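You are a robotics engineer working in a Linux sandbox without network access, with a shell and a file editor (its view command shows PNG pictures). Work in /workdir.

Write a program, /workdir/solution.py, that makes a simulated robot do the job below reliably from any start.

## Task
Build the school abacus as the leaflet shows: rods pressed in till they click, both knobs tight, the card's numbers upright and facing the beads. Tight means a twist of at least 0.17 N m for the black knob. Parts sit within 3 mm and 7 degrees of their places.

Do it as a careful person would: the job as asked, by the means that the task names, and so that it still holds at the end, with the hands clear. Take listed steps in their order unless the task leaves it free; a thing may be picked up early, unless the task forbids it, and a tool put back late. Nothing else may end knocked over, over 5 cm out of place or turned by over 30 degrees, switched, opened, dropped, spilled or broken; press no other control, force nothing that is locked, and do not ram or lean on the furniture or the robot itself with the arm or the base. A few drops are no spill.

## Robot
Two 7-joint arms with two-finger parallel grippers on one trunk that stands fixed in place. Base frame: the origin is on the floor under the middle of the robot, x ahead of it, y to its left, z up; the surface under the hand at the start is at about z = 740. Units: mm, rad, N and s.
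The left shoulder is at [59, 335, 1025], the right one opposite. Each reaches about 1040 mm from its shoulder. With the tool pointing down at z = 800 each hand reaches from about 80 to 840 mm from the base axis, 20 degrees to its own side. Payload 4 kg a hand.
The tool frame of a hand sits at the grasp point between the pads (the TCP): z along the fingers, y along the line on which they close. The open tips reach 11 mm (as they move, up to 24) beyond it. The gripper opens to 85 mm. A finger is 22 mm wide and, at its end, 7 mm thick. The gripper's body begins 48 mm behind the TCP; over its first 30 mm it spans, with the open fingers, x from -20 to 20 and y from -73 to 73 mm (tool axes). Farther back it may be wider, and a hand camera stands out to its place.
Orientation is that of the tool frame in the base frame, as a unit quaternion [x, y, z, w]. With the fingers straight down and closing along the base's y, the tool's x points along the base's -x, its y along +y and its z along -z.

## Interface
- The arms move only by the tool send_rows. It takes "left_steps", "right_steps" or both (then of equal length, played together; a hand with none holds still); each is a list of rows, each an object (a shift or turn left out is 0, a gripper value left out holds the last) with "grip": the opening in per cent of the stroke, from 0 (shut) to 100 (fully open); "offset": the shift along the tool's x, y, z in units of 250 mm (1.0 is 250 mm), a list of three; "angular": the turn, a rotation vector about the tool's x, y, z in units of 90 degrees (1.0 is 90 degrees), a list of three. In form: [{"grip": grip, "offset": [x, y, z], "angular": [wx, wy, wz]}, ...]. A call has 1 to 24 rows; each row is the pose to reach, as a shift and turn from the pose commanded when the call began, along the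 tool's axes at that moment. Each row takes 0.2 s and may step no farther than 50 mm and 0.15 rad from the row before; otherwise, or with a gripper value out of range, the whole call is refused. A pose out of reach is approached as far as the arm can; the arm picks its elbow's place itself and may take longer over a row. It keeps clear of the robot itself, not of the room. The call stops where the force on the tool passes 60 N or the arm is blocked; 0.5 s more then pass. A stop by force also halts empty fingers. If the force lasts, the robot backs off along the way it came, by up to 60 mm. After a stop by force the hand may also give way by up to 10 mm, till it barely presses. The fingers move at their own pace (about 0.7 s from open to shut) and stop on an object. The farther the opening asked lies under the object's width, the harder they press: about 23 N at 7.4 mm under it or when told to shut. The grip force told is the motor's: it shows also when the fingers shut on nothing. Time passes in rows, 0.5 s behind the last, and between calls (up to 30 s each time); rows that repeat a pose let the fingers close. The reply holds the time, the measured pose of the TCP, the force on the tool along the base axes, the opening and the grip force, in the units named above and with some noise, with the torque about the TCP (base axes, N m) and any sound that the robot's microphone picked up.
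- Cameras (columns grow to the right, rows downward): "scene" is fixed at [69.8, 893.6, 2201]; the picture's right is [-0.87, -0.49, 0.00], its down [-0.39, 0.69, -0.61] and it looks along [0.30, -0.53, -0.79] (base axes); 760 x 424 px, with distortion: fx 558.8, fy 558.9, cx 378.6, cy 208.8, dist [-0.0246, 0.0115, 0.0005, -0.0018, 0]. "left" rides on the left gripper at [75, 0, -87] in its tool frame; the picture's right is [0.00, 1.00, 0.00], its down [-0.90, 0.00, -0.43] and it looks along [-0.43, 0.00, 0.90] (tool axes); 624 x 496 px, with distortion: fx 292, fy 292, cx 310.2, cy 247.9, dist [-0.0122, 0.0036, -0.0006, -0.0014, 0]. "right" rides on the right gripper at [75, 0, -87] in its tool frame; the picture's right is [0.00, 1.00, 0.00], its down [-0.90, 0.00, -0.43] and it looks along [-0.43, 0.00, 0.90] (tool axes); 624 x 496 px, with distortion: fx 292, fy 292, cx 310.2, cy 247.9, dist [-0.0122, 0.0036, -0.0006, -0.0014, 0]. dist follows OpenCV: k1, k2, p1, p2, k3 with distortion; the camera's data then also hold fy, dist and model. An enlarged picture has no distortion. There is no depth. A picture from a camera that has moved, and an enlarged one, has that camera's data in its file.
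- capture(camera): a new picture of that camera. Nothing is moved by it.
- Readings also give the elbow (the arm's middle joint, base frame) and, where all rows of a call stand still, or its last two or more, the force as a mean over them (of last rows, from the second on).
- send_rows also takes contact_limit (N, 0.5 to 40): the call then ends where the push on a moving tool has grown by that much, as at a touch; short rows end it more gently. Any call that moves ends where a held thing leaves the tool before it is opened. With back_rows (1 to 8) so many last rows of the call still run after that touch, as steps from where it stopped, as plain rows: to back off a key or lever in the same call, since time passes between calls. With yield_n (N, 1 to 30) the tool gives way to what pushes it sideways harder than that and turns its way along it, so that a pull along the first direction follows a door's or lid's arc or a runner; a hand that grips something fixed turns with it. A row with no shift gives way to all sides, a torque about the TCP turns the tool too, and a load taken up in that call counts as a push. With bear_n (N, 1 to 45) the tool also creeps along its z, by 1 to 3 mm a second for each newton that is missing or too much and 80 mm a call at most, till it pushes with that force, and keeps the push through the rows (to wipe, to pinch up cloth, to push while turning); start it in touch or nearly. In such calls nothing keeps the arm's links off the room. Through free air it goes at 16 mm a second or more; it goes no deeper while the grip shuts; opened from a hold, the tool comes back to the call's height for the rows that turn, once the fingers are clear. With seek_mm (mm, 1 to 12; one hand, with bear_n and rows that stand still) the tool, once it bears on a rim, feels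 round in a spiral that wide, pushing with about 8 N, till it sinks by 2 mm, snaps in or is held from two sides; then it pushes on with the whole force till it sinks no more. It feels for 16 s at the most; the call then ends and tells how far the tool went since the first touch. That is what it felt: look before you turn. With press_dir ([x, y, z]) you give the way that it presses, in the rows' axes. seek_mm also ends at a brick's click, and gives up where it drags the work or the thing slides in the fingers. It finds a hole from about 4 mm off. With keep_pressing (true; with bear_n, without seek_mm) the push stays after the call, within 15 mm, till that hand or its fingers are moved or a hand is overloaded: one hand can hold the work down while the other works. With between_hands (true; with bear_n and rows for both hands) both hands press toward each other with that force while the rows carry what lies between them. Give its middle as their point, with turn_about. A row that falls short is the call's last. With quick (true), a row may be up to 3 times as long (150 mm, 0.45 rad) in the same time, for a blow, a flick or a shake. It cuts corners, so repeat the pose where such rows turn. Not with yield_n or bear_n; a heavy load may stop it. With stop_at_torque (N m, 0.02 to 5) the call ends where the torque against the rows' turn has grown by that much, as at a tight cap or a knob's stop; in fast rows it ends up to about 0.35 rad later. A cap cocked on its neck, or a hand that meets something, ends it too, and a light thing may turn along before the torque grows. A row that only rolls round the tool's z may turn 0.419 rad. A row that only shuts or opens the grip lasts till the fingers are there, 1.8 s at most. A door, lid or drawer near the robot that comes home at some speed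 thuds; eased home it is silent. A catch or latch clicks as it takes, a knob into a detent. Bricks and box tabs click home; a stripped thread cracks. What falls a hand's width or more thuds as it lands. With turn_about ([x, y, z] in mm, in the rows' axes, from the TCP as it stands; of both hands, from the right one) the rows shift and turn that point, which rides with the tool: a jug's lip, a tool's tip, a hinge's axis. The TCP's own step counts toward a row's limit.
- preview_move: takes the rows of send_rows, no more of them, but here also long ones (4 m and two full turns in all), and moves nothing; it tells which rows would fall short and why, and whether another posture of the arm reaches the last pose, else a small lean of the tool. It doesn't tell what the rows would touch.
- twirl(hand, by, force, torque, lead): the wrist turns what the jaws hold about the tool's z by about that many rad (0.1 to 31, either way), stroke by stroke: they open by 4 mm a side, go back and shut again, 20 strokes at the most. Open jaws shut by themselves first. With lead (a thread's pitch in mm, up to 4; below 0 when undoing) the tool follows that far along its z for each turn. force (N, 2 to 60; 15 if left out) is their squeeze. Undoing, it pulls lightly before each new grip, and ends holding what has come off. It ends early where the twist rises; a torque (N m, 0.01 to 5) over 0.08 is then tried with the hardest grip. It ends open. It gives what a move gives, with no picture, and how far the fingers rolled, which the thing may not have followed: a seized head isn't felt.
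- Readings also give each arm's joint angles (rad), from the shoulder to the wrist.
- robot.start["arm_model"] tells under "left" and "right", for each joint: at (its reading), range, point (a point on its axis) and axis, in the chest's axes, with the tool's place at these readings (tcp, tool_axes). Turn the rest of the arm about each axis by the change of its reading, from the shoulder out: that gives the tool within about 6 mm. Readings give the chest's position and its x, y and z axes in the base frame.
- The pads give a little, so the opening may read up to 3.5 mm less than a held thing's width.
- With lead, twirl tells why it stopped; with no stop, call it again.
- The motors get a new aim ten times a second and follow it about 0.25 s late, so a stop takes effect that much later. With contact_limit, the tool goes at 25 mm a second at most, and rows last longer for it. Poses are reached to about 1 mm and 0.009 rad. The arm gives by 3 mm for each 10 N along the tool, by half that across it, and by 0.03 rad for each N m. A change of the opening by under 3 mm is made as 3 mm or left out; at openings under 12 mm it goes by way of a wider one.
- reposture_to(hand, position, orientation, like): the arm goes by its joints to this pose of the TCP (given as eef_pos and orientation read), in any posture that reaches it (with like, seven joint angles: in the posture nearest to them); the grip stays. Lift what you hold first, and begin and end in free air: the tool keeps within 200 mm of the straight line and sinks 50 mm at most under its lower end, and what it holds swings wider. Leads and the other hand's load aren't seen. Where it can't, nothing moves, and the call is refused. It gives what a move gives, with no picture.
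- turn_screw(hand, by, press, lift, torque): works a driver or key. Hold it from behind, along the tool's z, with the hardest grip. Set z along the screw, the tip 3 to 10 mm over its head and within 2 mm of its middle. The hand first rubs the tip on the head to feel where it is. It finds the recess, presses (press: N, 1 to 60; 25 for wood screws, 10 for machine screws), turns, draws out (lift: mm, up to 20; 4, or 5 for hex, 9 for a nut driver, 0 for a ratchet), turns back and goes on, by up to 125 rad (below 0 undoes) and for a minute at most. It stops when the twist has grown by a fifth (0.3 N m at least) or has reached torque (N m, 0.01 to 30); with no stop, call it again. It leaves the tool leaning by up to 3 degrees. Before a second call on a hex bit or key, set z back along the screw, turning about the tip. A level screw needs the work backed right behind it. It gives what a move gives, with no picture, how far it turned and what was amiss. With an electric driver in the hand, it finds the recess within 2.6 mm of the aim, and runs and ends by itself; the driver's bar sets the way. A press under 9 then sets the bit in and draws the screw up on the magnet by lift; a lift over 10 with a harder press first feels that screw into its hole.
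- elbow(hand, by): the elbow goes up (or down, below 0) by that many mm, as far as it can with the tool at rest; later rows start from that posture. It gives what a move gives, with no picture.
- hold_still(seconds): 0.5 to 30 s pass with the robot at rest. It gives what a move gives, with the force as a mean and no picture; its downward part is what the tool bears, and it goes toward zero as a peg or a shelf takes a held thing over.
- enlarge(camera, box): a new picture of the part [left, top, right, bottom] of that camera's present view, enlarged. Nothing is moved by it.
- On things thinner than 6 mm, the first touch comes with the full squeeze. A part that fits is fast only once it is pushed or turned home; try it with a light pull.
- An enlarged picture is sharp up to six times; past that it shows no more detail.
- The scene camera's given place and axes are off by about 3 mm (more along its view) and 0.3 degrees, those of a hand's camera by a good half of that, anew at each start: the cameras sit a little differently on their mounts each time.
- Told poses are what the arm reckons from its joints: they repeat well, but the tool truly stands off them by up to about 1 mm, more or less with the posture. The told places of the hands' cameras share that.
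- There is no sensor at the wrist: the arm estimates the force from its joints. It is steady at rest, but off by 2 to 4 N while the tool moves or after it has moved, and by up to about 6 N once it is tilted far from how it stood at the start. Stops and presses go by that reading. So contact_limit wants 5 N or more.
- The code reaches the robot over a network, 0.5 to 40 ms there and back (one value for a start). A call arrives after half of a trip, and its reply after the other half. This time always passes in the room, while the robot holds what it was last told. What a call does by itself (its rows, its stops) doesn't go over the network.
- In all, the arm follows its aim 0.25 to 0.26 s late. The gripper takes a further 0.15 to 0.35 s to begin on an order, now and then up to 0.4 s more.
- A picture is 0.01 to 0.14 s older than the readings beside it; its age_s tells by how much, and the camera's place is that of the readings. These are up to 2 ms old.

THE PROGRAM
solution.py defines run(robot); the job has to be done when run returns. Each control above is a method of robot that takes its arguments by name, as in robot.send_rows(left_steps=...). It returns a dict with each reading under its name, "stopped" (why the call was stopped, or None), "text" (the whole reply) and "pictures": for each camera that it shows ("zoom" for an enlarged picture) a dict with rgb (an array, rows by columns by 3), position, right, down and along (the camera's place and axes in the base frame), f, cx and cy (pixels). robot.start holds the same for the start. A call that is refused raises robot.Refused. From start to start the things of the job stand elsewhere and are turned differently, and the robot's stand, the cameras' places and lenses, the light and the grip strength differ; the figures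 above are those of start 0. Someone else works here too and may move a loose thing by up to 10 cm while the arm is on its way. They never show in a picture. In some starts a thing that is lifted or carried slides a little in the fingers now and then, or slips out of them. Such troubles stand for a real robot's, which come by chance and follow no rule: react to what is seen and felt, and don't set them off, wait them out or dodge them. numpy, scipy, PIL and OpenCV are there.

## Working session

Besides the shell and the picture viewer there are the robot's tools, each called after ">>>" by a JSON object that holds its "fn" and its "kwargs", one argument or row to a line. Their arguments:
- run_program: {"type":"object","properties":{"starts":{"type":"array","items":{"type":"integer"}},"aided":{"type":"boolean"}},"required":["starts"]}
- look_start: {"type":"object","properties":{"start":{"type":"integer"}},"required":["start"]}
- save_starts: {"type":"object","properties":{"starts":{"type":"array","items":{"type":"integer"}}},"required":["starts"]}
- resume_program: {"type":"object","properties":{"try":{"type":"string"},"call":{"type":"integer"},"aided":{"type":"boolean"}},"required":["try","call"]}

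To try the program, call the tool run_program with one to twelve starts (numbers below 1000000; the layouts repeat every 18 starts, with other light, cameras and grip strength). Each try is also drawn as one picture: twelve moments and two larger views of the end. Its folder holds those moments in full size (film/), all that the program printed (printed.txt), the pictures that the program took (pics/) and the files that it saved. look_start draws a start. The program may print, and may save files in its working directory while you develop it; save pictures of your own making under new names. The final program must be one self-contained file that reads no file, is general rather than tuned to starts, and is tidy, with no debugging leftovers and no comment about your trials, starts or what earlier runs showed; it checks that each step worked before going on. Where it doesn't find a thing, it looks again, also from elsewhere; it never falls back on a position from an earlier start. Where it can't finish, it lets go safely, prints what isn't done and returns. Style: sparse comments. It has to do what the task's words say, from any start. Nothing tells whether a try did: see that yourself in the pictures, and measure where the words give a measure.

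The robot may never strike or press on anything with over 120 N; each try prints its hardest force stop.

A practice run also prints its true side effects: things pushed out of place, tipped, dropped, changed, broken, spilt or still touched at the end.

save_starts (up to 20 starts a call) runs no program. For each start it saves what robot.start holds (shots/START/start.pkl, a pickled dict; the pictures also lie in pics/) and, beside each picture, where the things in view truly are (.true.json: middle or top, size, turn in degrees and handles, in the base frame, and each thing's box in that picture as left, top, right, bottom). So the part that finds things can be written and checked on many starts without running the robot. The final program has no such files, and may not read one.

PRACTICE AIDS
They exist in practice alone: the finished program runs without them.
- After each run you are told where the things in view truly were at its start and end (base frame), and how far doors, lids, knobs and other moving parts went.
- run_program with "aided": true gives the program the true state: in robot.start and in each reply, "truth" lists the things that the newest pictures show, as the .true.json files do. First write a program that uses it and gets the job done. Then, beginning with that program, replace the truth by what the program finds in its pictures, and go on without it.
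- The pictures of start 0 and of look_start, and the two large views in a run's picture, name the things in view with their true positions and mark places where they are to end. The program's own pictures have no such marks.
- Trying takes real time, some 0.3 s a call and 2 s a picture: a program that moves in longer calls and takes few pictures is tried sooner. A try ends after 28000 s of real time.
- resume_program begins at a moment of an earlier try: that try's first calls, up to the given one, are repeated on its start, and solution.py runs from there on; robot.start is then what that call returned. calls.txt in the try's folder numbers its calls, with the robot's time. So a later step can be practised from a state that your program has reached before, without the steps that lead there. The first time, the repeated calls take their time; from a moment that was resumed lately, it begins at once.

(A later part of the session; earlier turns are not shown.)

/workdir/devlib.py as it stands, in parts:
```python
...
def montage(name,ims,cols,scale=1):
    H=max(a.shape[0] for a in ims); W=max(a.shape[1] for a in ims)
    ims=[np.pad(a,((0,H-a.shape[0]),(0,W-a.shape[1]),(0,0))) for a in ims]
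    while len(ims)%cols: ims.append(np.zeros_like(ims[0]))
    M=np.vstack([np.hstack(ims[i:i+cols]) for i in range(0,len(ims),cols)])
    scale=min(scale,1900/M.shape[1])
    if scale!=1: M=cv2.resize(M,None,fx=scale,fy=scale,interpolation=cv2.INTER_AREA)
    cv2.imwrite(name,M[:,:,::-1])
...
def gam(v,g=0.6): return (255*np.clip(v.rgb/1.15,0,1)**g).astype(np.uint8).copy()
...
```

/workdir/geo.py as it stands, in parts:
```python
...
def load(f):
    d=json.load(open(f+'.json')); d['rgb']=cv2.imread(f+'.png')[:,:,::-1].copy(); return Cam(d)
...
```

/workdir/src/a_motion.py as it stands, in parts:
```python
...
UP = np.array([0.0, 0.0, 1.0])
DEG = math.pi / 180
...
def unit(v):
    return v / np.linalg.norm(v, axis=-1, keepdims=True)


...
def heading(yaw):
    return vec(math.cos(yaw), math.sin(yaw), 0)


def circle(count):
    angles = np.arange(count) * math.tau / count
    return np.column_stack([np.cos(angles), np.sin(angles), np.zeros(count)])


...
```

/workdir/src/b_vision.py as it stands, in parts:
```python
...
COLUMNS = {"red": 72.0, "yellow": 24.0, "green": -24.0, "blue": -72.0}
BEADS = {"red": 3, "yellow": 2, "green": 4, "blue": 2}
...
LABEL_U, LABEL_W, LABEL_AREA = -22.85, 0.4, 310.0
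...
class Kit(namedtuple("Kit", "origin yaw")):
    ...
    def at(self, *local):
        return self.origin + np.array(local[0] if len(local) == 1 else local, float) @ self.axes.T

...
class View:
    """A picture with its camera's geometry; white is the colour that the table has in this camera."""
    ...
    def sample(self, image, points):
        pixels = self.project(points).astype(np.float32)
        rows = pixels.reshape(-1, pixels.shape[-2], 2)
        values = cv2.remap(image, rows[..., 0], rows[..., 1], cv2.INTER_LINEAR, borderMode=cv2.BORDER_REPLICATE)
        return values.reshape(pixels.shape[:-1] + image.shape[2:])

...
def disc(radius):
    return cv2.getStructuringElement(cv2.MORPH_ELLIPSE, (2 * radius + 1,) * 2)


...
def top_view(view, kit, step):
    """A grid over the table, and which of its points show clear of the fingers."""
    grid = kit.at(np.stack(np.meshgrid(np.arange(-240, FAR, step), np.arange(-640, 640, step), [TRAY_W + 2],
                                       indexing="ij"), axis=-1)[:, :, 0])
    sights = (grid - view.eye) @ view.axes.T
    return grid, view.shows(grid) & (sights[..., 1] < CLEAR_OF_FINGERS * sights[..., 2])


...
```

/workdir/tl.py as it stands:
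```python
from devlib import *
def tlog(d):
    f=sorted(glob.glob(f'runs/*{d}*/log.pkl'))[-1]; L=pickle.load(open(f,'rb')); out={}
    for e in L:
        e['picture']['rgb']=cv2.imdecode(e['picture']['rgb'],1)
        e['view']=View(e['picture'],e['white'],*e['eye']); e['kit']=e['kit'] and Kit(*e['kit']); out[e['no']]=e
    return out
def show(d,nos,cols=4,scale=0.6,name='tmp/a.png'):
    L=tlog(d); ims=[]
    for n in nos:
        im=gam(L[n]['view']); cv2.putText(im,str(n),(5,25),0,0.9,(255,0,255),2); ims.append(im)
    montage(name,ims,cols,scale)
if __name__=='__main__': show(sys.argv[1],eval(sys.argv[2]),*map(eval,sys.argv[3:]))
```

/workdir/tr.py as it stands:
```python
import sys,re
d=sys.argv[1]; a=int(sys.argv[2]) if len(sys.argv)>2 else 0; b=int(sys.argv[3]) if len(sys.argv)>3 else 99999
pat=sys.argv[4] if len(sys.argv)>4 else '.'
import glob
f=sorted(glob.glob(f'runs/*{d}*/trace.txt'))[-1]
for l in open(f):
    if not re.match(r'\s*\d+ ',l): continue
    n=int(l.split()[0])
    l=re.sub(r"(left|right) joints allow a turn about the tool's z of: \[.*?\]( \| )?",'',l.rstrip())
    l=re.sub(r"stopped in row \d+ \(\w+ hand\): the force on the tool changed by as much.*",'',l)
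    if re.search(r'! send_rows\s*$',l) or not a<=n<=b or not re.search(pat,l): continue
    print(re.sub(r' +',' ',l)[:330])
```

```bash
cd /workdir; for s in 134 136 137 142; do echo "=== $s"; grep -n DROP runs/044_start$s/trace.txt | head -12; done; python3 tr.py 044_start136 300 400 | head -70
```

```text
=== 134
120: 171   310  DROP 1 yellow -9 26
146: 212   387  DROP 2 yellow 26 2
348: 583   979  DROP 3 green 2 95
374: 625  1051  DROP 4 green -8 34
553: 967  1574  DROP 5 blue 20 -44
=== 136
128: 186   355  DROP 1 yellow 5 55
144: 214   407  DROP 2 yellow 23 50
378: 643  1099  DROP 3 green -1 -22
408: 688  1174  DROP 4 blue 8 -29
434: 727  1234  DROP 5 blue -20 -7
460: 767  1300  DROP 6 blue 12 79
476: 793  1342  DROP 7 blue -21 -11
492: 819  1385  DROP 8 blue -2 56
508: 844  1424  DROP 9 blue 7 1
=== 137
128: 186   343  DROP 1 yellow 13 50
157: 224   404  DROP 2 yellow -16 78
343: 560   946  DROP 3 green 18 18
359: 585   983  DROP 4 green 5 40
384: 625  1056  DROP 5 green 6 11
401: 652  1104  DROP 6 green -9 19
426: 691  1168  DROP 7 green -21 -10
454: 734  1229  DROP 8 green 4 -28
514: 821  1371  DROP 9 blue 16 -95
666:1114  1829  DROP 10 blue 10 -53
=== 142
119: 171   316  DROP 1 yellow 10 35
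135: 199   370  DROP 2 yellow 19 11
375: 652  1110  DROP 3 green 18 -3
403: 693  1190  DROP 4 green -16 25
419: 719  1229  DROP 5 green 2 -30
445: 761  1300  DROP 6 green 21 76
462: 788  1349  DROP 7 green 14 43
 300 544 survey 60 -200
 303 550 survey -160 -200
 305 552 survey_table = yellow(36.0 34.0 -20.2) green(-42.6 379.9 -20.2) green(-90.6 403.8 -20.2) green(-142.0 55.7 -20.2) blue(43.5 360.0 -20.2) green(169.5 350.2 -20.2) blue(147.9 60.2 -20.2) knob(130.0 -242.0 -20.0) yellow(34.0 72.0 -20.0) yellow(20.0 54.0 -20.0) knob(4.0 -182.0 -20.0)
 305 552 inspect l yellow(36.0 34.0 -20.2)
 310 567 fit_thing pic308 -> None
 310 567 inspect l yellow(34.1 74.0 -19.8)
 314 571 fit_thing pic312 -> None
 314 571 inspect l yellow(20.0 56.0 -19.8)
 318 575 fit_thing pic316 -> None
 318 575 survey -160 200
 320 578 survey 60 200
 322 579 survey 60 -200
 325 585 survey -160 -200
 327 588 survey -60 -380
 329 590 survey 150 -300
 331 592 survey 120 0
 334 600 survey -200 0
 336 602 survey 150 300
 338 605 survey -60 400
 340 607 put_back
 340 607 survey -160 200
 342 609 survey 60 200
 344 611 survey 60 -200
 347 618 survey -160 -200
 349 620 survey_table = yellow(36.0 34.0 -20.2) green(-42.6 379.9 -20.2) green(-90.6 403.8 -20.2) green(-142.0 55.7 -20.2) blue(43.5 362.0 -20.2) green(169.5 350.2 -20.2) blue(147.9 60.2 -20.2) knob(132.0 -248.0 -20.0) yellow(34.0 74.0 -20.0) knob(4.0 -182.0 -20.0)
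 349 620 inspect l yellow(36.0 34.0 -20.2)
 354 631 fit_thing pic352 -> None
 354 631 inspect l yellow(34.1 76.0 -19.8)
 358 636 fit_thing pic356 -> None
 358 636 survey -160 200
 360 638 survey 60 200
 362 640 survey 60 -200
 365 645 survey -160 -200
 367 647 survey -60 -380
 369 649 survey 150 -300
 371 651 survey 120 0
 374 658 survey -200 0
 376 660 survey 150 300
 378 663 survey -60 400
 380 666 put_back
 380 666 survey -160 200
 382 668 survey 60 200
 384 670 survey 60 -200
 387 676 survey -160 -200
 389 678 survey_table = yellow(36.0 34.0 -20.2) green(-42.6 379.9 -20.2) green(-90.6 403.8 -20.2) green(-142.0 55.7 -20.2) blue(43.5 362.0 -20.2) green(169.5 350.2 -20.2) blue(147.9 62.2 -20.2) knob(130.0 -238.0 -20.0) yellow(34.0 72.0 -20.0) yellow(20.0 54.0 -20.0) knob(4.0 -182.0 -20.0) knob(-154.0 -358.0 -20.0)
 389 678 inspect l yellow(36.0 34.0 -20.2)
 394 692 fit_thing pic392 -> None
 394 692 inspect l yellow(34.1 74.0 -19.8)
 398 698 fit_thing pic396 -> None
 398 698 inspect l yellow(20.0 56.0 -19.8)
```

```bash
cd /workdir; python3 - <<'E'
from tl import *
show('044_start136',[298,300,308,310,312,314,316,318],4,0.75) if 0 else None
L=tlog('044_start136'); print([n for n in L if 290<n<322])
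ims=[]
for n in [n for n in L if 294<n<320]:
    im=gam(L[n]['view']); cv2.putText(im,str(n),(5,25),0,0.9,(255,0,255),2); ims.append(im)
montage('tmp/a.png',ims,4,0.75)
E
```

```text
[292, 294, 296, 298, 300, 303, 305, 308, 310, 312, 314, 316, 318, 320]
```

View /workdir/tmp/a.png

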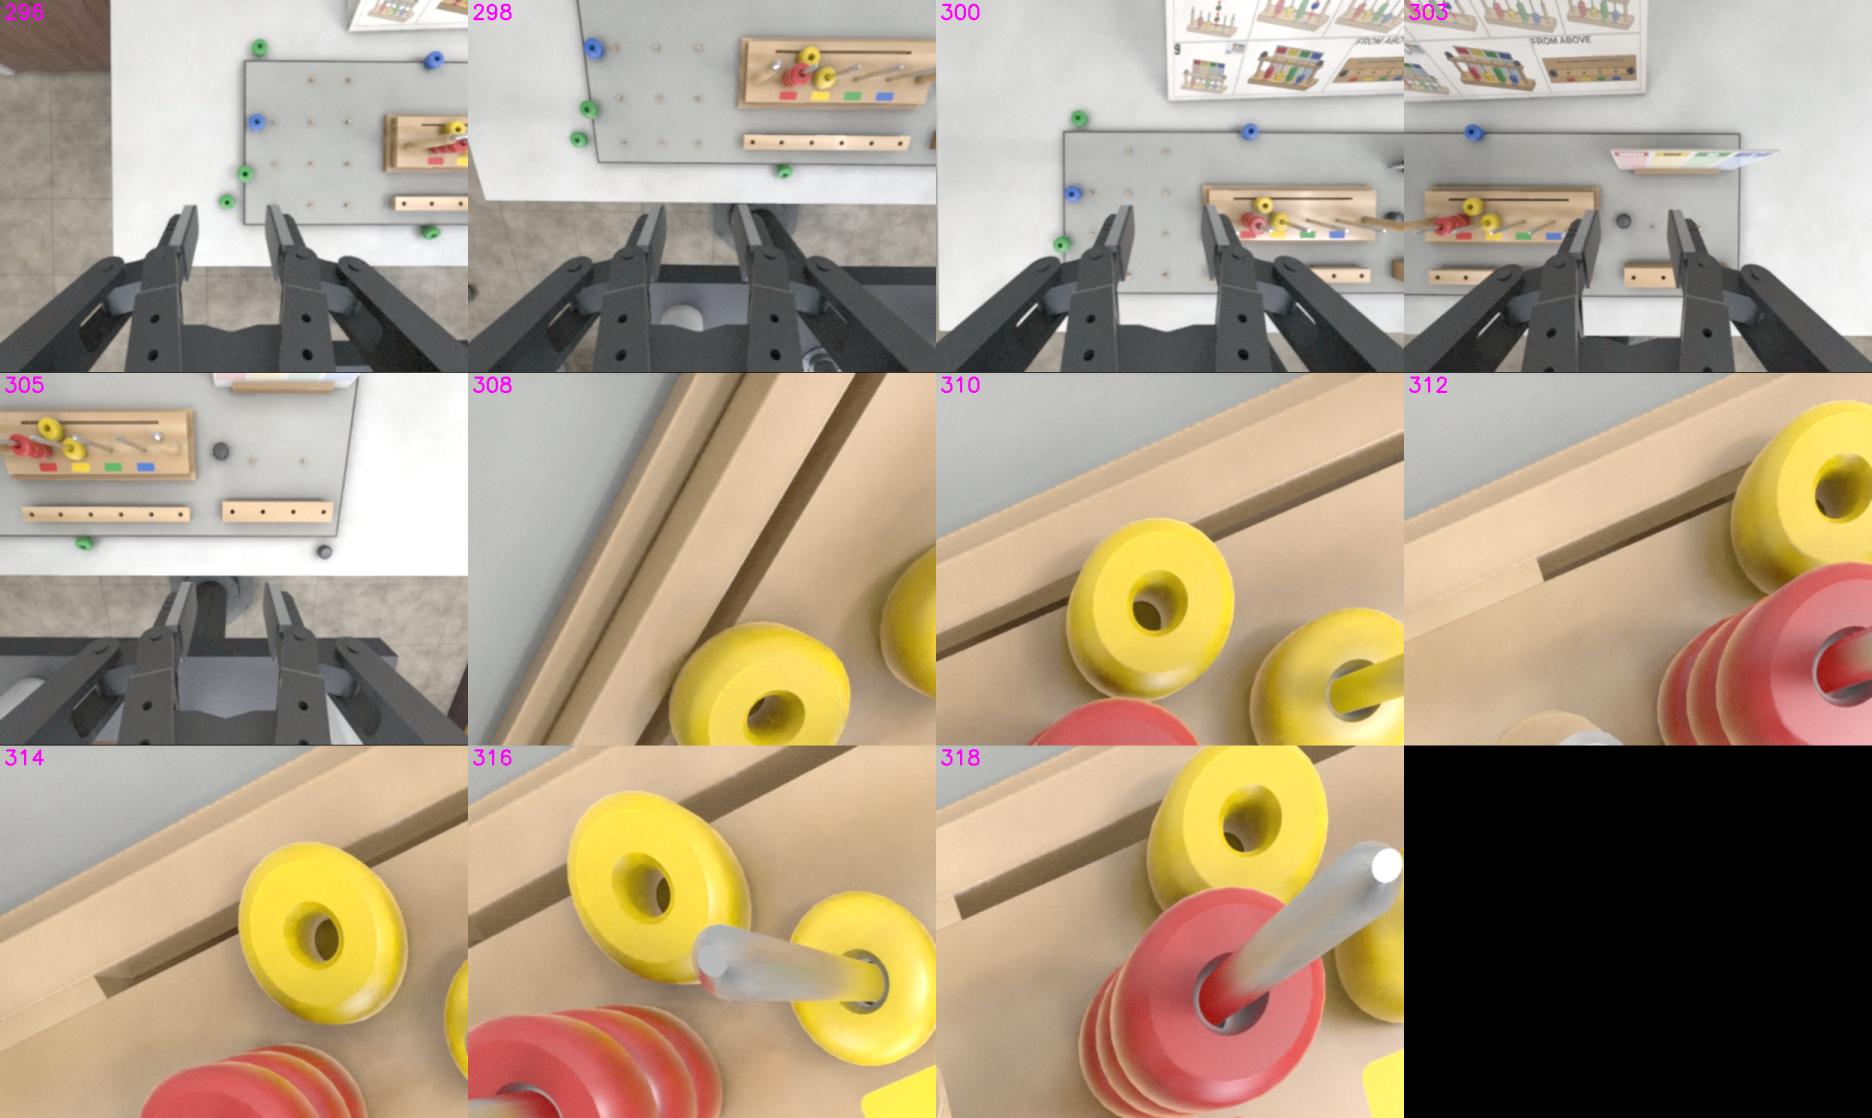

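```bash
cd /workdir; cat > t_cnt2.py <<'E'
from tl import *
rows=[]
for f in sorted(glob.glob('runs/*/log.pkl')):
    d=f.split('/')[1]
    if int(d[:3])<int(sys.argv[1]): continue
    try: L=pickle.load(open(f,'rb'))
    except Exception: continue
    for e in L:
        for n in e.get('notes',[]):
            if n[0]!='count_beads': continue
            pic_=dict(e['picture'],rgb=cv2.imdecode(e['picture']['rgb'],1)); view=View(pic_,e['white'],*e['eye']); kit=Kit(*e['kit']); colour=n[1][2]
            foot, hue = kit.at(0, COLUMNS[colour], 0), view.hue(colour)
            away = math.atan2(*(foot - view.eye)[1::-1])
            ring = np.array([[radius * heading(away + side * turn * DEG) for radius in (7, 8.5, 10) for turn in (35, 45, 55)] for side in (-1,1)])
            sh=np.array([(view.sample(hue, foot + 14 * (k + 1) * UP + ring) > 0).mean(axis=1) for k in range(BEADS[colour])])
            rows.append((d,e['no'],colour,n[2],sh,away/DEG))
pickle.dump(rows,open('tmp/cnt.pkl','wb'))
print(len(rows))
import collections
print('min side of counted',sorted(collections.Counter(round(r[4][k].min(),2) for r in rows for k in range(r[3])).items()))
print('min side of first uncounted',sorted(collections.Counter(round(r[4][r[3]].min(),2) for r in rows if r[3]<len(r[4])).items()))
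print('away',sorted(collections.Counter(round(r[5]/15)*15 for r in rows).items()))
for r in rows:
    if any(r[4][k].min()<0.7 for k in range(r[3])): print(r[:4],r[4].round(1).tolist())
E
python3 t_cnt2.py 25
```

```text
328
min side of counted [(np.float64(0.0), 1), (np.float64(0.33), 1), (np.float64(0.67), 2), (np.float64(0.78), 28), (np.float64(0.89), 60), (np.float64(1.0), 526)]
min side of first uncounted [(np.float64(0.0), 248)]
away [(-60, 40), (-30, 50), (0, 38), (30, 135), (60, 65)]
('044_start132', 144, 'red', 3) [[0.8, 1.0], [0.8, 1.0], [0.8, 0.7]]
('044_start134', 969, 'blue', 2) [[1.0, 1.0], [0.0, 1.0]]
('044_start137', 122, 'red', 2) [[0.7, 1.0], [1.0, 1.0], [0.0, 0.0]]
('044_start141', 307, 'green', 4) [[0.9, 1.0], [1.0, 1.0], [1.0, 1.0], [1.0, 0.3]]
```

```bash
cd /workdir; python3 tr.py 044_start142 199 275 | grep -v "survey -\?[0-9]" | cut -c1-260 | head -40; echo; python3 tr.py 044_start134 212 290 | grep -v "survey -\?[0-9]" | cut -c1-260 | head -30; echo;  python3 tr.py 044_start141 370 420 | grep -v "survey -\?[0-9]" | cut -c1-260 | head -30
```

```text
 199 370 DROP 2 yellow 19 11
 202 378 count_beads pic202 -> 1
 202 378 attempt recover . yellow .
 212 397 survey_table = yellow(53.5 -11.4 -20.4) green(101.3 104.7 -20.4) green(-71.3 358.3 -20.4) green(131.1 186.7 -20.4) green(-145.1 284.2 -20.4) blue(81.1 192.6 -20.4) blue(-16.9 174.4 -20.4) yellow(32.0 24.0 -20.0) knob(66.0 -316.0 -20.0) yellow(64.0 36.
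 212 397 inspect r yellow(53.5 -11.4 -20.4)
 216 404 fit_thing pic214 -> None
 216 404 inspect r yellow(32.0 24.0 -20.0)
 220 408 fit_thing pic218 -> None
 220 408 inspect r yellow(64.0 36.0 -20.0)
 224 415 fit_thing pic222 -> None
 247 453 put_back
 256 466 survey_table = yellow(53.5 -11.4 -20.4) green(101.3 104.7 -20.4) green(-71.3 358.3 -20.4) green(129.1 186.7 -20.4) green(-145.1 286.2 -20.4) blue(81.1 192.6 -20.4) blue(-14.9 174.4 -20.4) yellow(32.0 26.0 -20.0) knob(66.0 -316.0 -20.0) knob(-142.0 -31
 256 466 inspect r yellow(53.5 -11.4 -20.4)
 260 472 fit_thing pic258 -> None
 260 472 inspect r yellow(32.0 26.0 -20.0)
 264 476 fit_thing pic262 -> None
 274 494 inspect r yellow(64.0 36.0 -20.0)

 212 387 DROP 2 yellow 26 2
 215 396 count_beads pic215 -> 1
 215 396 attempt recover . yellow .
 225 415 survey_table = yellow(25.1 2.2 -20.0) green(35.3 414.2 -20.0) green(-112.7 414.9 -20.0) blue(-141.1 351.1 -20.0) green(99.0 355.8 -20.0) green(184.6 277.4 -20.0) blue(92.1 195.9 -20.0) knob(-66.0 -396.0 -20.0) knob(-38.0 -286.0 -20.0)
 225 415 inspect r yellow(25.1 2.2 -20.0)
 229 420 fit_thing pic227 -> None
 252 457 put_back
 261 470 survey_table = yellow(23.1 0.2 -20.0) green(35.2 410.2 -20.0) green(-112.7 414.9 -20.0) blue(-141.1 351.1 -20.0) green(99.0 355.8 -20.0) green(184.6 277.4 -20.0) blue(92.1 193.9 -20.0) knob(-68.0 -394.0 -20.0) knob(-38.0 -286.0 -20.0)
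 261 470 inspect r yellow(23.1 0.2 -20.0)
 265 476 fit_thing pic263 -> None
 288 512 put_back

 370 648 grip = 0 -> 25.5 at (-10.1 -57.5 28.0) F[1.2 2.4 1. ]
 371 649 carry (-82.8 159.7 24.7) y-105 l-28
 373 654 lower = (-82.0 160.3 4.5) z778.9 (asked 779.1) F[-0.2 1.1 2. ] gap25.5
 374 656 grip = 42 -> 42.1 at (-82.0 160.3 4.5) F[-0.3 1. 2.1]
 375 657 inspect l blue(-79.2 170.6 -9.2)
 379 661 fit_thing pic377 -> blue(-79.8 165.1 -15.0) t0/0 err=[ 1.2 -0.7 0.4] t180
 381 664 orient = left [652.06 87.59 774.42] -0.24
 383 666 track pic383 -> . 0.59 d=[-0.4 -0.5 0. ]
 383 666 take G[l c0.1 (-79.6 166.4 2.3) y-105 l0 hold[ 0. 0. 17.3] gap38] . 25
 385 670 grip = 0 -> 25.5 at (-79.2 166.2 2.1) F[-0.7 1.2 -0.2]
 386 671 carry (4.6 21.1 115.3) y-105 l0
 388 676 grip = 40 -> 40.0 at (5.4 21.0 115.1) F[-1.4 0.7 0. ]
 389 677 DROP 5 blue 5 21
 391 679 count_beads pic391 -> 1
 391 679 attempt recover . blue .
 400 694 survey_table = green(94.7 -50.6 -20.1) knob(-39.7 -182.2 -20.1) knob(136.0 -248.0 -20.0) knob(-126.0 -266.0 -20.0)
 403 702 inspect l blue(26.0 -22.0 -20.0)
 407 707 fit_thing pic405 -> blue(13.4 2.9 12.9) t52/-83 err=[ 0.4 -1.6 0.3] t50
 407 707 plan_relay = None
 407 707 plan_relay = None
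 407 707 drag blue(13.4 2.9 12.9) t52/-83
 407 707 plan_drag = None
 407 707 put_back
 416 723 survey_table = green(94.7 -50.6 -20.1) knob(-39.7 -182.2 -20.1) knob(136.0 -250.0 -20.0) knob(-126.0 -268.0 -20.0)
 419 730 inspect l blue(26.0 -22.0 -20.0)
```

```bash
cd /workdir; cat ed.py; python3 - <<'E'
from tl import *
import collections
# depth of labels versus beads in survey pictures
def spots(view,kit):
    grid, shown = top_view(view, kit, 2); out=[]
    whole = cv2.erode(shown.astype(np.uint8), disc(6))
    for kind in COLUMNS:
        mask=view.sample(view.hue(kind), grid) > 0
        mask = cv2.morphologyEx((mask & shown).astype(np.uint8), cv2.MORPH_CLOSE, disc(3))
        depth = 2 * cv2.distanceTransform(mask, cv2.DIST_L2, 5)
        smooth = cv2.GaussianBlur(depth, (0, 0), 1.5)
        while smooth.max() > 3:
            cell = np.unravel_index(smooth.argmax(), smooth.shape)
            if depth[cell]>5 and whole[cell]:
                sight=unit(view.eye-grid[cell]); v=COLUMNS[kind]
                d=np.linalg.norm(np.cross(kit.at([(LABEL_U,v+s,0) for s in (-8,8)])-view.eye,sight),axis=1).min()
                d2=np.linalg.norm(np.cross(kit.at([(0,v,14*k+7) for k in range(BEADS[kind])])-view.eye,sight),axis=1).min()
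                if d<14: out.append((kind,round(float(depth[cell]),1),round(float(smooth[cell]),1),round(d),round(d2)))
            cv2.circle(smooth, (int(cell[1]), int(cell[0])), 10, 0, -1)
    return out
C=collections.Counter()
for s in (133,135,137,138,140,143):
    L=tlog('044_start%d'%s)
    for n,e in L.items():
        if e['kit'] and abs(e['view'].f-292)<15 and e['view'].eye[2]>1050 and n>30:
            for o in spots(e['view'],e['kit']):
                if o[4]>14: C[round(o[1])]+=1
                if o[1]>9.5 and o[4]>14: print(s,n,o)
print(sorted(C.items()))
E
```

```text
def sub(f,a,b,n=1):
    s=open(f).read(); assert s.count(a)==n,(f,a,s.count(a))
    open(f,'w').write(s.replace(a,b))
def cut(f,a,b,new):
    """replace from the start of a up to (not including) b; b None = to the end"""
    s=open(f).read(); assert s.count(a)==1,(f,a,s.count(a)); i=s.index(a); j=len(s) if b is None else s.index(b,i+1)
    open(f,'w').write(s[:i]+new+s[j:])
133 291 ('yellow', 10.0, 7.9, 6, 20)
133 298 ('green', 10.0, 7.4, 6, 22)
133 298 ('blue', 10.0, 7.5, 7, 22)
133 338 ('red', 10.8, 8.6, 8, 20)
133 338 ('yellow', 10.4, 8.2, 9, 18)
133 345 ('red', 10.4, 8.3, 6, 20)
133 345 ('yellow', 10.8, 8.8, 7, 20)
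133 345 ('green', 10.0, 7.0, 7, 22)
133 345 ('blue', 10.8, 8.3, 8, 20)
133 352 ('yellow', 10.8, 8.6, 8, 20)
133 352 ('blue', 10.0, 7.9, 9, 17)
133 359 ('red', 11.6, 9.0, 7, 20)
133 359 ('yellow', 12.0, 9.9, 9, 18)
133 359 ('blue', 10.8, 8.3, 8, 20)
133 374 ('red', 10.0, 7.9, 7, 20)
133 374 ('yellow', 10.0, 7.9, 6, 20)
133 374 ('blue', 10.0, 7.2, 7, 20)
133 381 ('red', 11.6, 9.0, 7, 20)
133 381 ('yellow', 11.6, 9.1, 7, 20)
133 381 ('blue', 10.8, 8.3, 8, 20)
133 390 ('red', 10.8, 8.3, 7, 20)
133 390 ('yellow', 10.8, 8.8, 8, 20)
133 390 ('blue', 10.8, 8.6, 8, 20)
135 219 ('red', 10.4, 8.1, 7, 19)
135 219 ('green', 10.0, 7.3, 6, 21)
135 226 ('yellow', 10.0, 9.2, 7, 21)
135 226 ('green', 10.4, 8.3, 7, 19)
135 335 ('red', 10.4, 8.1, 7, 19)
135 335 ('green', 10.0, 7.7, 5, 21)
135 335 ('blue', 10.0, 7.7, 7, 19)
135 342 ('yellow', 12.0, 10.6, 10, 15)
135 342 ('green', 10.0, 7.7, 7, 19)
135 342 ('blue', 10.0, 7.5, 7, 21)
135 361 ('red', 10.4, 8.1, 7, 19)
135 361 ('yellow', 10.0, 7.3, 6, 21)
135 361 ('green', 10.0, 7.7, 5, 21)
135 361 ('blue', 10.4, 8.6, 8, 17)
135 368 ('green', 10.0, 7.7, 7, 19)
135 368 ('blue', 10.0, 8.3, 8, 19)
135 387 ('red', 10.4, 8.1, 7, 19)
135 387 ('green', 10.0, 7.7, 5, 21)
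135 387 ('blue', 10.4, 8.6, 8, 17)
135 394 ('yellow', 12.4, 10.7, 10, 16)
135 394 ('green', 10.0, 7.7, 7, 19)
135 394 ('blue', 10.8, 8.7, 8, 19)
135 413 ('red', 10.4, 8.1, 7, 19)
135 413 ('yellow', 10.0, 7.6, 6, 21)
135 413 ('green', 10.0, 8.2, 6, 19)
135 413 ('blue', 10.0, 8.2, 6, 19)
135 420 ('yellow', 12.4, 10.8, 9, 15)
135 420 ('green', 10.0, 7.7, 7, 19)
135 420 ('blue', 10.8, 8.7, 8, 19)
135 441 ('red', 10.4, 8.3, 7, 19)
135 441 ('green', 10.0, 7.6, 6, 19)
135 441 ('blue', 10.0, 7.7, 7, 19)
135 448 ('yellow', 12.8, 10.7, 9, 17)
135 448 ('green', 10.0, 7.7, 7, 19)
135 448 ('blue', 10.0, 7.7, 7, 21)
137 190 ('red', 10.0, 7.9, 8, 20)
137 197 ('red', 10.4, 8.1, 8, 18)
137 197 ('yellow', 11.6, 9.1, 7, 20)
137 229 ('red', 10.0, 7.9, 8, 20)
137 229 ('yellow', 10.0, 7.3, 8, 20)
137 236 ('red', 10.4, 8.1, 8, 18)
137 236 ('yellow', 10.4, 8.1, 9, 18)
137 239 ('red', 10.0, 7.9, 8, 20)
137 239 ('yellow', 10.8, 8.3, 8, 20)
137 246 ('red', 10.0, 7.9, 7, 20)
137 246 ('yellow', 12.0, 9.6, 7, 20)
137 255 ('red', 10.0, 7.1, 8, 20)
137 255 ('yellow', 10.0, 7.5, 8, 20)
137 261 ('red', 10.0, 7.9, 8, 20)
137 261 ('yellow', 10.0, 7.3, 8, 20)
137 268 ('red', 10.4, 8.1, 8, 18)
137 268 ('yellow', 10.8, 8.7, 8, 18)
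137 271 ('red', 10.0, 7.9, 8, 20)
137 271 ('yellow', 10.0, 7.8, 8, 20)
137 278 ('red', 10.0, 7.9, 7, 20)
137 278 ('yellow', 12.0, 9.6, 7, 20)
137 287 ('red', 10.0, 7.1, 8, 20)
137 287 ('yellow', 10.0, 7.6, 8, 20)
137 293 ('red', 10.0, 7.9, 8, 20)
137 293 ('yellow', 10.0, 7.3, 8, 20)
137 300 ('red', 10.0, 8.0, 8, 18)
137 300 ('yellow', 12.0, 9.6, 7, 20)
137 303 ('red', 10.0, 7.9, 8, 20)
137 303 ('yellow', 10.0, 7.3, 8, 20)
137 310 ('red', 11.6, 9.0, 7, 20)
137 310 ('yellow', 12.0, 9.6, 7, 20)
137 319 ('red', 10.0, 7.1, 8, 20)
137 319 ('yellow', 10.0, 7.1, 8, 20)
137 325 ('red', 10.0, 7.8, 7, 22)
137 325 ('yellow', 10.0, 7.7, 7, 20)
137 332 ('red', 10.0, 8.0, 8, 18)
137 332 ('yellow', 11.6, 9.6, 7, 20)
137 335 ('red', 10.0, 7.9, 8, 20)
137 335 ('yellow', 10.0, 7.3, 8, 20)
137 342 ('red', 10.0, 8.0, 8, 18)
137 342 ('yellow', 12.0, 9.6, 7, 20)
137 351 ('red', 10.0, 7.1, 8, 20)
137 351 ('yellow', 10.0, 7.8, 7, 20)
137 357 ('red', 10.0, 7.9, 8, 20)
137 357 ('yellow', 10.0, 8.2, 8, 20)
137 364 ('red', 10.4, 8.1, 8, 18)
137 364 ('yellow', 10.4, 8.1, 9, 18)
137 367 ('red', 10.8, 8.6, 6, 20)
137 367 ('yellow', 10.8, 8.3, 7, 20)
137 374 ('red', 10.8, 8.6, 7, 20)
137 374 ('yellow', 12.0, 9.6, 7, 20)
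137 383 ('red', 10.0, 7.1, 8, 20)
137 383 ('yellow', 10.0, 7.5, 8, 20)
137 389 ('red', 10.0, 7.9, 8, 20)
137 389 ('yellow', 10.4, 7.9, 9, 18)
137 396 ('red', 11.6, 9.0, 7, 20)
137 396 ('yellow', 12.0, 9.6, 7, 20)
137 399 ('red', 10.0, 7.5, 8, 20)
137 399 ('yellow', 10.0, 7.5, 8, 20)
137 406 ('red', 10.0, 7.3, 7, 20)
137 406 ('yellow', 12.0, 9.6, 7, 20)
137 415 ('red', 10.0, 7.1, 8, 20)
137 415 ('yellow', 10.0, 7.5, 7, 20)
137 421 ('red', 10.0, 7.4, 7, 22)
137 421 ('yellow', 10.0, 7.0, 7, 22)
137 428 ('red', 10.4, 8.3, 6, 20)
137 428 ('yellow', 12.0, 9.6, 7, 20)
137 431 ('red', 10.0, 7.9, 8, 20)
137 431 ('yellow', 10.0, 7.3, 8, 20)
137 438 ('red', 10.4, 8.1, 8, 18)
137 438 ('yellow', 10.0, 8.8, 7, 20)
137 447 ('red', 10.0, 7.7, 8, 20)
137 447 ('yellow', 10.0, 7.8, 8, 22)
137 453 ('red', 10.0, 7.9, 8, 20)
137 453 ('yellow', 10.0, 8.0, 8, 20)
137 460 ('red', 10.0, 8.0, 8, 18)
137 460 ('yellow', 10.0, 8.3, 7, 20)
137 463 ('red', 10.0, 7.5, 8, 20)
137 463 ('yellow', 10.4, 8.1, 8, 18)
137 470 ('red', 10.4, 8.1, 8, 18)
137 470 ('yellow', 12.0, 9.6, 7, 20)
137 479 ('red', 10.0, 7.1, 8, 20)
137 479 ('yellow', 10.0, 7.8, 7, 20)
137 487 ('red', 10.0, 8.2, 8, 20)
137 487 ('yellow', 10.0, 7.7, 7, 20)
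137 494 ('red', 10.4, 8.1, 8, 18)
137 494 ('yellow', 10.8, 8.8, 9, 18)
137 564 ('red', 10.0, 7.5, 7, 20)
137 564 ('yellow', 10.0, 7.9, 8, 20)
137 564 ('green', 10.0, 7.3, 7, 20)
137 571 ('red', 10.4, 8.7, 9, 17)
137 571 ('yellow', 10.0, 8.7, 7, 20)
137 590 ('red', 10.0, 7.5, 7, 20)
137 590 ('yellow', 10.0, 7.8, 8, 20)
137 590 ('green', 10.4, 8.1, 9, 18)
137 597 ('red', 10.0, 7.9, 7, 20)
137 597 ('yellow', 12.0, 9.6, 7, 20)
137 630 ('red', 10.0, 7.5, 7, 20)
137 630 ('yellow', 10.0, 7.3, 8, 20)
137 630 ('green', 10.4, 8.1, 9, 18)
137 637 ('red', 10.4, 8.1, 8, 18)
137 637 ('yellow', 10.0, 8.7, 7, 20)
137 637 ('green', 10.0, 7.5, 8, 20)
137 656 ('red', 10.0, 7.9, 8, 20)
137 656 ('yellow', 10.8, 8.3, 8, 20)
137 656 ('green', 10.4, 8.1, 7, 20)
137 663 ('red', 10.0, 7.3, 7, 20)
137 663 ('yellow', 12.0, 9.6, 7, 20)
137 695 ('red', 10.8, 8.6, 8, 20)
137 695 ('yellow', 10.0, 7.7, 7, 20)
137 695 ('green', 10.0, 7.3, 7, 20)
137 702 ('red', 10.8, 8.7, 8, 19)
137 702 ('yellow', 10.0, 8.2, 7, 20)
137 738 ('red', 10.0, 7.5, 7, 20)
137 738 ('yellow', 10.4, 8.1, 9, 18)
137 738 ('green', 10.0, 7.3, 7, 20)
137 745 ('red', 10.8, 8.7, 8, 18)
137 745 ('yellow', 12.0, 9.6, 7, 20)
137 765 ('red', 10.0, 8.2, 7, 20)
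137 765 ('yellow', 10.0, 7.7, 8, 20)
137 765 ('green', 10.0, 7.3, 7, 20)
137 772 ('red', 10.8, 8.6, 7, 20)
137 772 ('yellow', 12.0, 9.6, 7, 20)
137 827 ('yellow', 10.0, 8.0, 8, 20)
137 827 ('blue', 17.6, 15.6, 9, 16)
137 834 ('red', 10.4, 8.1, 8, 19)
137 834 ('yellow', 10.0, 8.3, 7, 20)
137 834 ('green', 10.0, 7.5, 8, 20)
137 834 ('blue', 15.2, 12.4, 6, 19)
137 841 ('red', 10.0, 7.9, 8, 20)
137 841 ('yellow', 10.0, 8.0, 8, 20)
137 841 ('blue', 17.6, 15.6, 9, 16)
137 848 ('red', 10.4, 8.1, 8, 18)
137 848 ('yellow', 12.0, 9.6, 7, 20)
137 848 ('green', 10.0, 7.3, 8, 20)
137 848 ('blue', 15.2, 12.5, 6, 19)
137 850 ('blue', 16.0, 13.9, 8, 17)
137 857 ('red', 10.0, 7.5, 8, 20)
137 857 ('yellow', 10.0, 7.5, 8, 20)
137 857 ('blue', 16.0, 13.9, 7, 19)
137 863 ('yellow', 10.0, 7.7, 7, 20)
137 863 ('blue', 17.6, 15.6, 9, 16)
137 870 ('red', 10.4, 8.3, 6, 20)
137 870 ('yellow', 10.0, 8.9, 6, 22)
137 870 ('green', 10.0, 7.3, 8, 20)
137 870 ('blue', 15.2, 12.5, 6, 19)
137 877 ('red', 10.0, 7.9, 8, 20)
137 877 ('yellow', 10.0, 8.1, 8, 20)
137 877 ('blue', 17.6, 15.6, 9, 16)
137 884 ('red', 10.0, 7.5, 7, 20)
137 884 ('yellow', 10.0, 8.9, 6, 22)
137 884 ('green', 10.0, 7.3, 8, 20)
137 884 ('blue', 15.2, 12.5, 6, 19)
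137 886 ('blue', 16.0, 13.7, 9, 15)
137 893 ('red', 10.0, 7.1, 8, 20)
137 893 ('yellow', 10.0, 7.8, 8, 20)
137 893 ('blue', 15.6, 13.7, 7, 19)
137 899 ('yellow', 10.0, 8.1, 8, 20)
137 899 ('blue', 17.6, 15.6, 9, 16)
137 906 ('red', 10.4, 8.3, 6, 20)
137 906 ('yellow', 10.0, 8.9, 6, 22)
137 906 ('green', 10.0, 7.3, 8, 20)
137 906 ('blue', 15.2, 12.6, 6, 19)
137 913 ('yellow', 10.4, 8.1, 8, 18)
137 920 ('red', 10.0, 7.3, 7, 20)
137 920 ('yellow', 11.6, 9.0, 7, 20)
137 920 ('green', 10.0, 7.3, 8, 20)
137 920 ('blue', 15.2, 12.5, 6, 19)
137 922 ('blue', 16.0, 13.8, 9, 15)
137 929 ('red', 10.0, 7.1, 8, 20)
137 929 ('yellow', 10.0, 7.5, 8, 20)
137 929 ('blue', 16.0, 13.9, 7, 19)
137 935 ('red', 10.0, 7.3, 8, 20)
137 935 ('yellow', 10.0, 8.0, 8, 20)
137 935 ('blue', 17.6, 15.6, 9, 16)
137 942 ('red', 10.4, 8.3, 6, 20)
137 942 ('yellow', 12.0, 9.6, 7, 20)
137 942 ('green', 10.0, 7.3, 8, 20)
137 942 ('blue', 15.2, 12.4, 6, 19)
137 949 ('red', 10.0, 7.1, 8, 20)
137 949 ('yellow', 10.4, 8.5, 8, 18)
137 956 ('red', 10.0, 7.3, 7, 20)
137 956 ('yellow', 12.0, 9.6, 7, 20)
137 956 ('green', 10.0, 7.3, 8, 20)
137 956 ('blue', 15.2, 12.5, 6, 19)
137 958 ('blue', 16.0, 13.8, 9, 15)
137 965 ('red', 10.0, 7.1, 8, 20)
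137 965 ('yellow', 10.0, 7.1, 8, 20)
137 965 ('blue', 15.6, 13.7, 7, 19)
137 971 ('red', 10.0, 7.9, 8, 20)
137 971 ('yellow', 10.0, 7.8, 7, 20)
137 971 ('blue', 17.6, 15.6, 9, 16)
137 978 ('red', 10.8, 9.0, 8, 18)
137 978 ('yellow', 10.0, 8.9, 6, 22)
137 978 ('green', 10.0, 7.3, 8, 20)
137 978 ('blue', 15.2, 12.5, 6, 19)
137 985 ('red', 10.8, 8.6, 8, 20)
137 985 ('yellow', 10.0, 7.7, 8, 20)
137 985 ('blue', 17.6, 15.6, 9, 16)
137 992 ('red', 10.0, 7.3, 7, 20)
137 992 ('yellow', 12.0, 9.6, 7, 20)
137 992 ('green', 10.0, 7.3, 8, 20)
137 992 ('blue', 15.2, 12.5, 6, 19)
137 994 ('blue', 16.0, 13.9, 8, 17)
137 1001 ('red', 10.0, 7.1, 8, 20)
137 1001 ('yellow', 10.0, 7.1, 8, 20)
137 1001 ('blue', 15.6, 13.7, 7, 19)
137 1007 ('red', 10.0, 7.9, 8, 20)
137 1007 ('yellow', 10.0, 7.7, 7, 20)
137 1007 ('blue', 17.6, 15.6, 9, 16)
137 1014 ('red', 10.4, 8.1, 8, 18)
137 1014 ('yellow', 12.0, 9.6, 7, 20)
137 1014 ('green', 10.0, 7.3, 8, 20)
137 1014 ('blue', 15.2, 12.4, 6, 19)
137 1021 ('red', 10.0, 7.9, 8, 20)
137 1021 ('yellow', 10.8, 8.6, 8, 20)
137 1021 ('blue', 17.6, 15.6, 9, 16)
137 1028 ('red', 10.0, 8.0, 8, 18)
137 1028 ('yellow', 12.0, 9.6, 7, 20)
137 1028 ('green', 10.0, 7.3, 8, 20)
137 1028 ('blue', 15.2, 12.4, 6, 19)
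137 1030 ('blue', 16.0, 13.7, 9, 15)
137 1037 ('yellow', 10.0, 7.6, 7, 20)
137 1037 ('blue', 15.6, 13.6, 7, 19)
137 1043 ('red', 10.0, 7.5, 8, 20)
137 1043 ('yellow', 10.0, 7.7, 8, 20)
137 1043 ('blue', 17.6, 15.6, 9, 16)
137 1050 ('red', 10.0, 7.9, 7, 20)
137 1050 ('yellow', 12.0, 9.6, 7, 20)
137 1050 ('green', 10.0, 7.3, 8, 20)
137 1050 ('blue', 15.2, 12.6, 6, 19)
137 1057 ('yellow', 10.0, 7.7, 8, 20)
137 1057 ('blue', 17.6, 15.6, 9, 16)
137 1064 ('red', 10.4, 8.1, 8, 18)
137 1064 ('yellow', 11.6, 9.0, 7, 20)
137 1064 ('green', 10.4, 8.1, 8, 18)
137 1064 ('blue', 15.2, 12.4, 6, 19)
137 1066 ('blue', 16.0, 13.8, 8, 17)
137 1073 ('red', 10.0, 7.1, 8, 20)
137 1073 ('yellow', 10.0, 7.5, 8, 20)
137 1073 ('blue', 15.6, 13.4, 7, 19)
137 1079 ('red', 10.0, 7.9, 8, 20)
137 1079 ('yellow', 10.8, 8.7, 8, 20)
137 1079 ('blue', 17.6, 15.6, 9, 16)
137 1086 ('red', 10.8, 8.6, 7, 20)
137 1086 ('yellow', 10.0, 8.9, 6, 22)
137 1086 ('green', 10.0, 7.3, 8, 20)
137 1086 ('blue', 15.2, 12.7, 6, 19)
137 1120 ('red', 10.0, 7.1, 8, 20)
137 1120 ('yellow', 10.0, 7.8, 7, 20)
137 1127 ('red', 10.0, 7.4, 7, 20)
137 1127 ('yellow', 12.0, 9.6, 7, 20)
137 1127 ('green', 10.0, 7.3, 8, 20)
137 1127 ('blue', 10.0, 7.3, 8, 20)
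138 175 ('yellow', 10.0, 7.8, 8, 20)
138 182 ('red', 10.4, 8.1, 6, 20)
138 182 ('yellow', 10.0, 8.8, 6, 22)
138 203 ('red', 10.0, 7.6, 7, 20)
138 203 ('yellow', 10.4, 8.1, 7, 19)
138 210 ('red', 10.4, 8.1, 6, 20)
138 210 ('yellow', 12.0, 9.7, 9, 18)
138 297 ('yellow', 10.8, 8.7, 8, 18)
138 304 ('red', 10.4, 8.1, 6, 20)
138 304 ('yellow', 11.6, 9.1, 6, 22)
138 323 ('yellow', 10.4, 8.1, 8, 19)
138 323 ('green', 10.0, 7.5, 7, 20)
138 330 ('red', 10.8, 8.7, 6, 20)
138 330 ('yellow', 10.8, 8.7, 7, 20)
138 330 ('green', 10.0, 7.5, 6, 22)
138 349 ('yellow', 10.8, 8.9, 7, 20)
138 356 ('red', 10.4, 8.1, 6, 20)
138 356 ('yellow', 11.6, 9.1, 6, 22)
138 356 ('green', 10.0, 7.3, 6, 22)
138 375 ('yellow', 10.0, 8.6, 8, 20)
138 382 ('red', 10.4, 8.1, 6, 20)
138 382 ('yellow', 10.8, 8.7, 7, 20)
138 382 ('green', 10.0, 7.3, 6, 22)
138 427 ('yellow', 10.8, 8.7, 8, 19)
138 427 ('green', 10.0, 7.1, 7, 20)
138 434 ('red', 10.0, 7.9, 7, 22)
138 434 ('yellow', 12.0, 9.9, 7, 20)
138 453 ('red', 10.0, 7.1, 7, 20)
138 453 ('yellow', 10.0, 7.8, 8, 20)
138 453 ('green', 10.0, 7.3, 7, 20)
138 460 ('red', 10.0, 7.9, 7, 22)
138 460 ('yellow', 10.0, 8.8, 6, 24)
138 460 ('green', 10.0, 7.5, 7, 24)
138 480 ('yellow', 10.0, 8.0, 6, 20)
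138 487 ('red', 11.6, 9.0, 7, 22)
138 487 ('yellow', 12.0, 9.6, 6, 22)
138 487 ('green', 10.0, 7.1, 7, 24)
138 521 ('yellow', 10.0, 7.9, 8, 20)
138 528 ('red', 10.4, 8.1, 6, 20)
138 528 ('yellow', 10.4, 9.1, 6, 22)
138 528 ('green', 10.0, 7.3, 6, 22)
138 577 ('yellow', 10.8, 8.7, 8, 19)
138 577 ('blue', 10.0, 7.3, 7, 20)
138 584 ('red', 10.0, 7.4, 6, 22)
138 584 ('yellow', 11.6, 9.0, 6, 22)
138 584 ('blue', 10.0, 7.3, 7, 22)
138 603 ('yellow', 11.6, 9.0, 8, 20)
138 610 ('red', 10.8, 8.6, 6, 20)
138 610 ('yellow', 12.0, 9.7, 6, 22)
138 610 ('green', 10.4, 8.1, 7, 20)
138 610 ('blue', 10.0, 7.3, 7, 22)
138 613 ('yellow', 10.0, 8.1, 7, 20)
138 620 ('red', 10.4, 8.1, 6, 20)
138 620 ('yellow', 11.6, 9.1, 6, 22)
138 620 ('green', 10.0, 7.3, 7, 22)
138 620 ('blue', 10.0, 7.3, 7, 22)
138 633 ('yellow', 10.8, 8.7, 9, 18)
138 640 ('red', 10.4, 8.1, 6, 20)
138 640 ('yellow', 10.0, 8.3, 6, 22)
138 640 ('green', 10.4, 8.1, 7, 20)
138 640 ('blue', 10.0, 7.3, 7, 22)
138 649 ('red', 10.0, 7.1, 8, 20)
138 649 ('yellow', 10.4, 8.0, 8, 20)
138 649 ('blue', 10.0, 7.1, 7, 20)
140 300 ('red', 10.0, 7.1, 8, 21)
140 300 ('yellow', 10.4, 8.1, 8, 19)
140 300 ('blue', 10.0, 7.3, 7, 21)
140 307 ('red', 10.4, 8.3, 7, 19)
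140 307 ('yellow', 11.6, 9.0, 8, 19)
140 307 ('green', 10.0, 7.1, 7, 21)
140 307 ('blue', 10.0, 7.5, 8, 21)
140 326 ('red', 10.0, 7.1, 8, 21)
140 326 ('blue', 10.0, 7.3, 7, 21)
140 333 ('red', 10.4, 8.1, 7, 19)
140 333 ('blue', 10.0, 7.5, 8, 21)
140 361 ('red', 10.0, 7.5, 8, 21)
140 361 ('yellow', 10.8, 8.3, 8, 19)
140 361 ('blue', 10.0, 7.5, 7, 21)
140 368 ('red', 10.4, 8.3, 7, 19)
140 368 ('green', 10.0, 7.1, 8, 21)
140 368 ('blue', 10.0, 7.1, 8, 21)
140 387 ('red', 10.0, 7.5, 8, 21)
140 387 ('yellow', 10.0, 7.5, 7, 21)
140 387 ('blue', 10.0, 7.7, 7, 19)
140 394 ('red', 10.4, 8.3, 7, 19)
140 394 ('green', 10.0, 7.1, 8, 21)
140 394 ('blue', 10.0, 7.1, 8, 21)
143 301 ('red', 10.4, 8.7, 10, 17)
143 301 ('yellow', 10.0, 8.0, 8, 18)
143 329 ('red', 10.0, 7.3, 8, 20)
143 329 ('yellow', 10.0, 8.7, 5, 20)
143 329 ('green', 16.0, 13.4, 10, 16)
143 336 ('yellow', 12.0, 10.5, 8, 16)
[(6, 180), (7, 6), (8, 79), (9, 12), (10, 277), (11, 37), (12, 47), (13, 1), (15, 15), (16, 15), (18, 13)]
```

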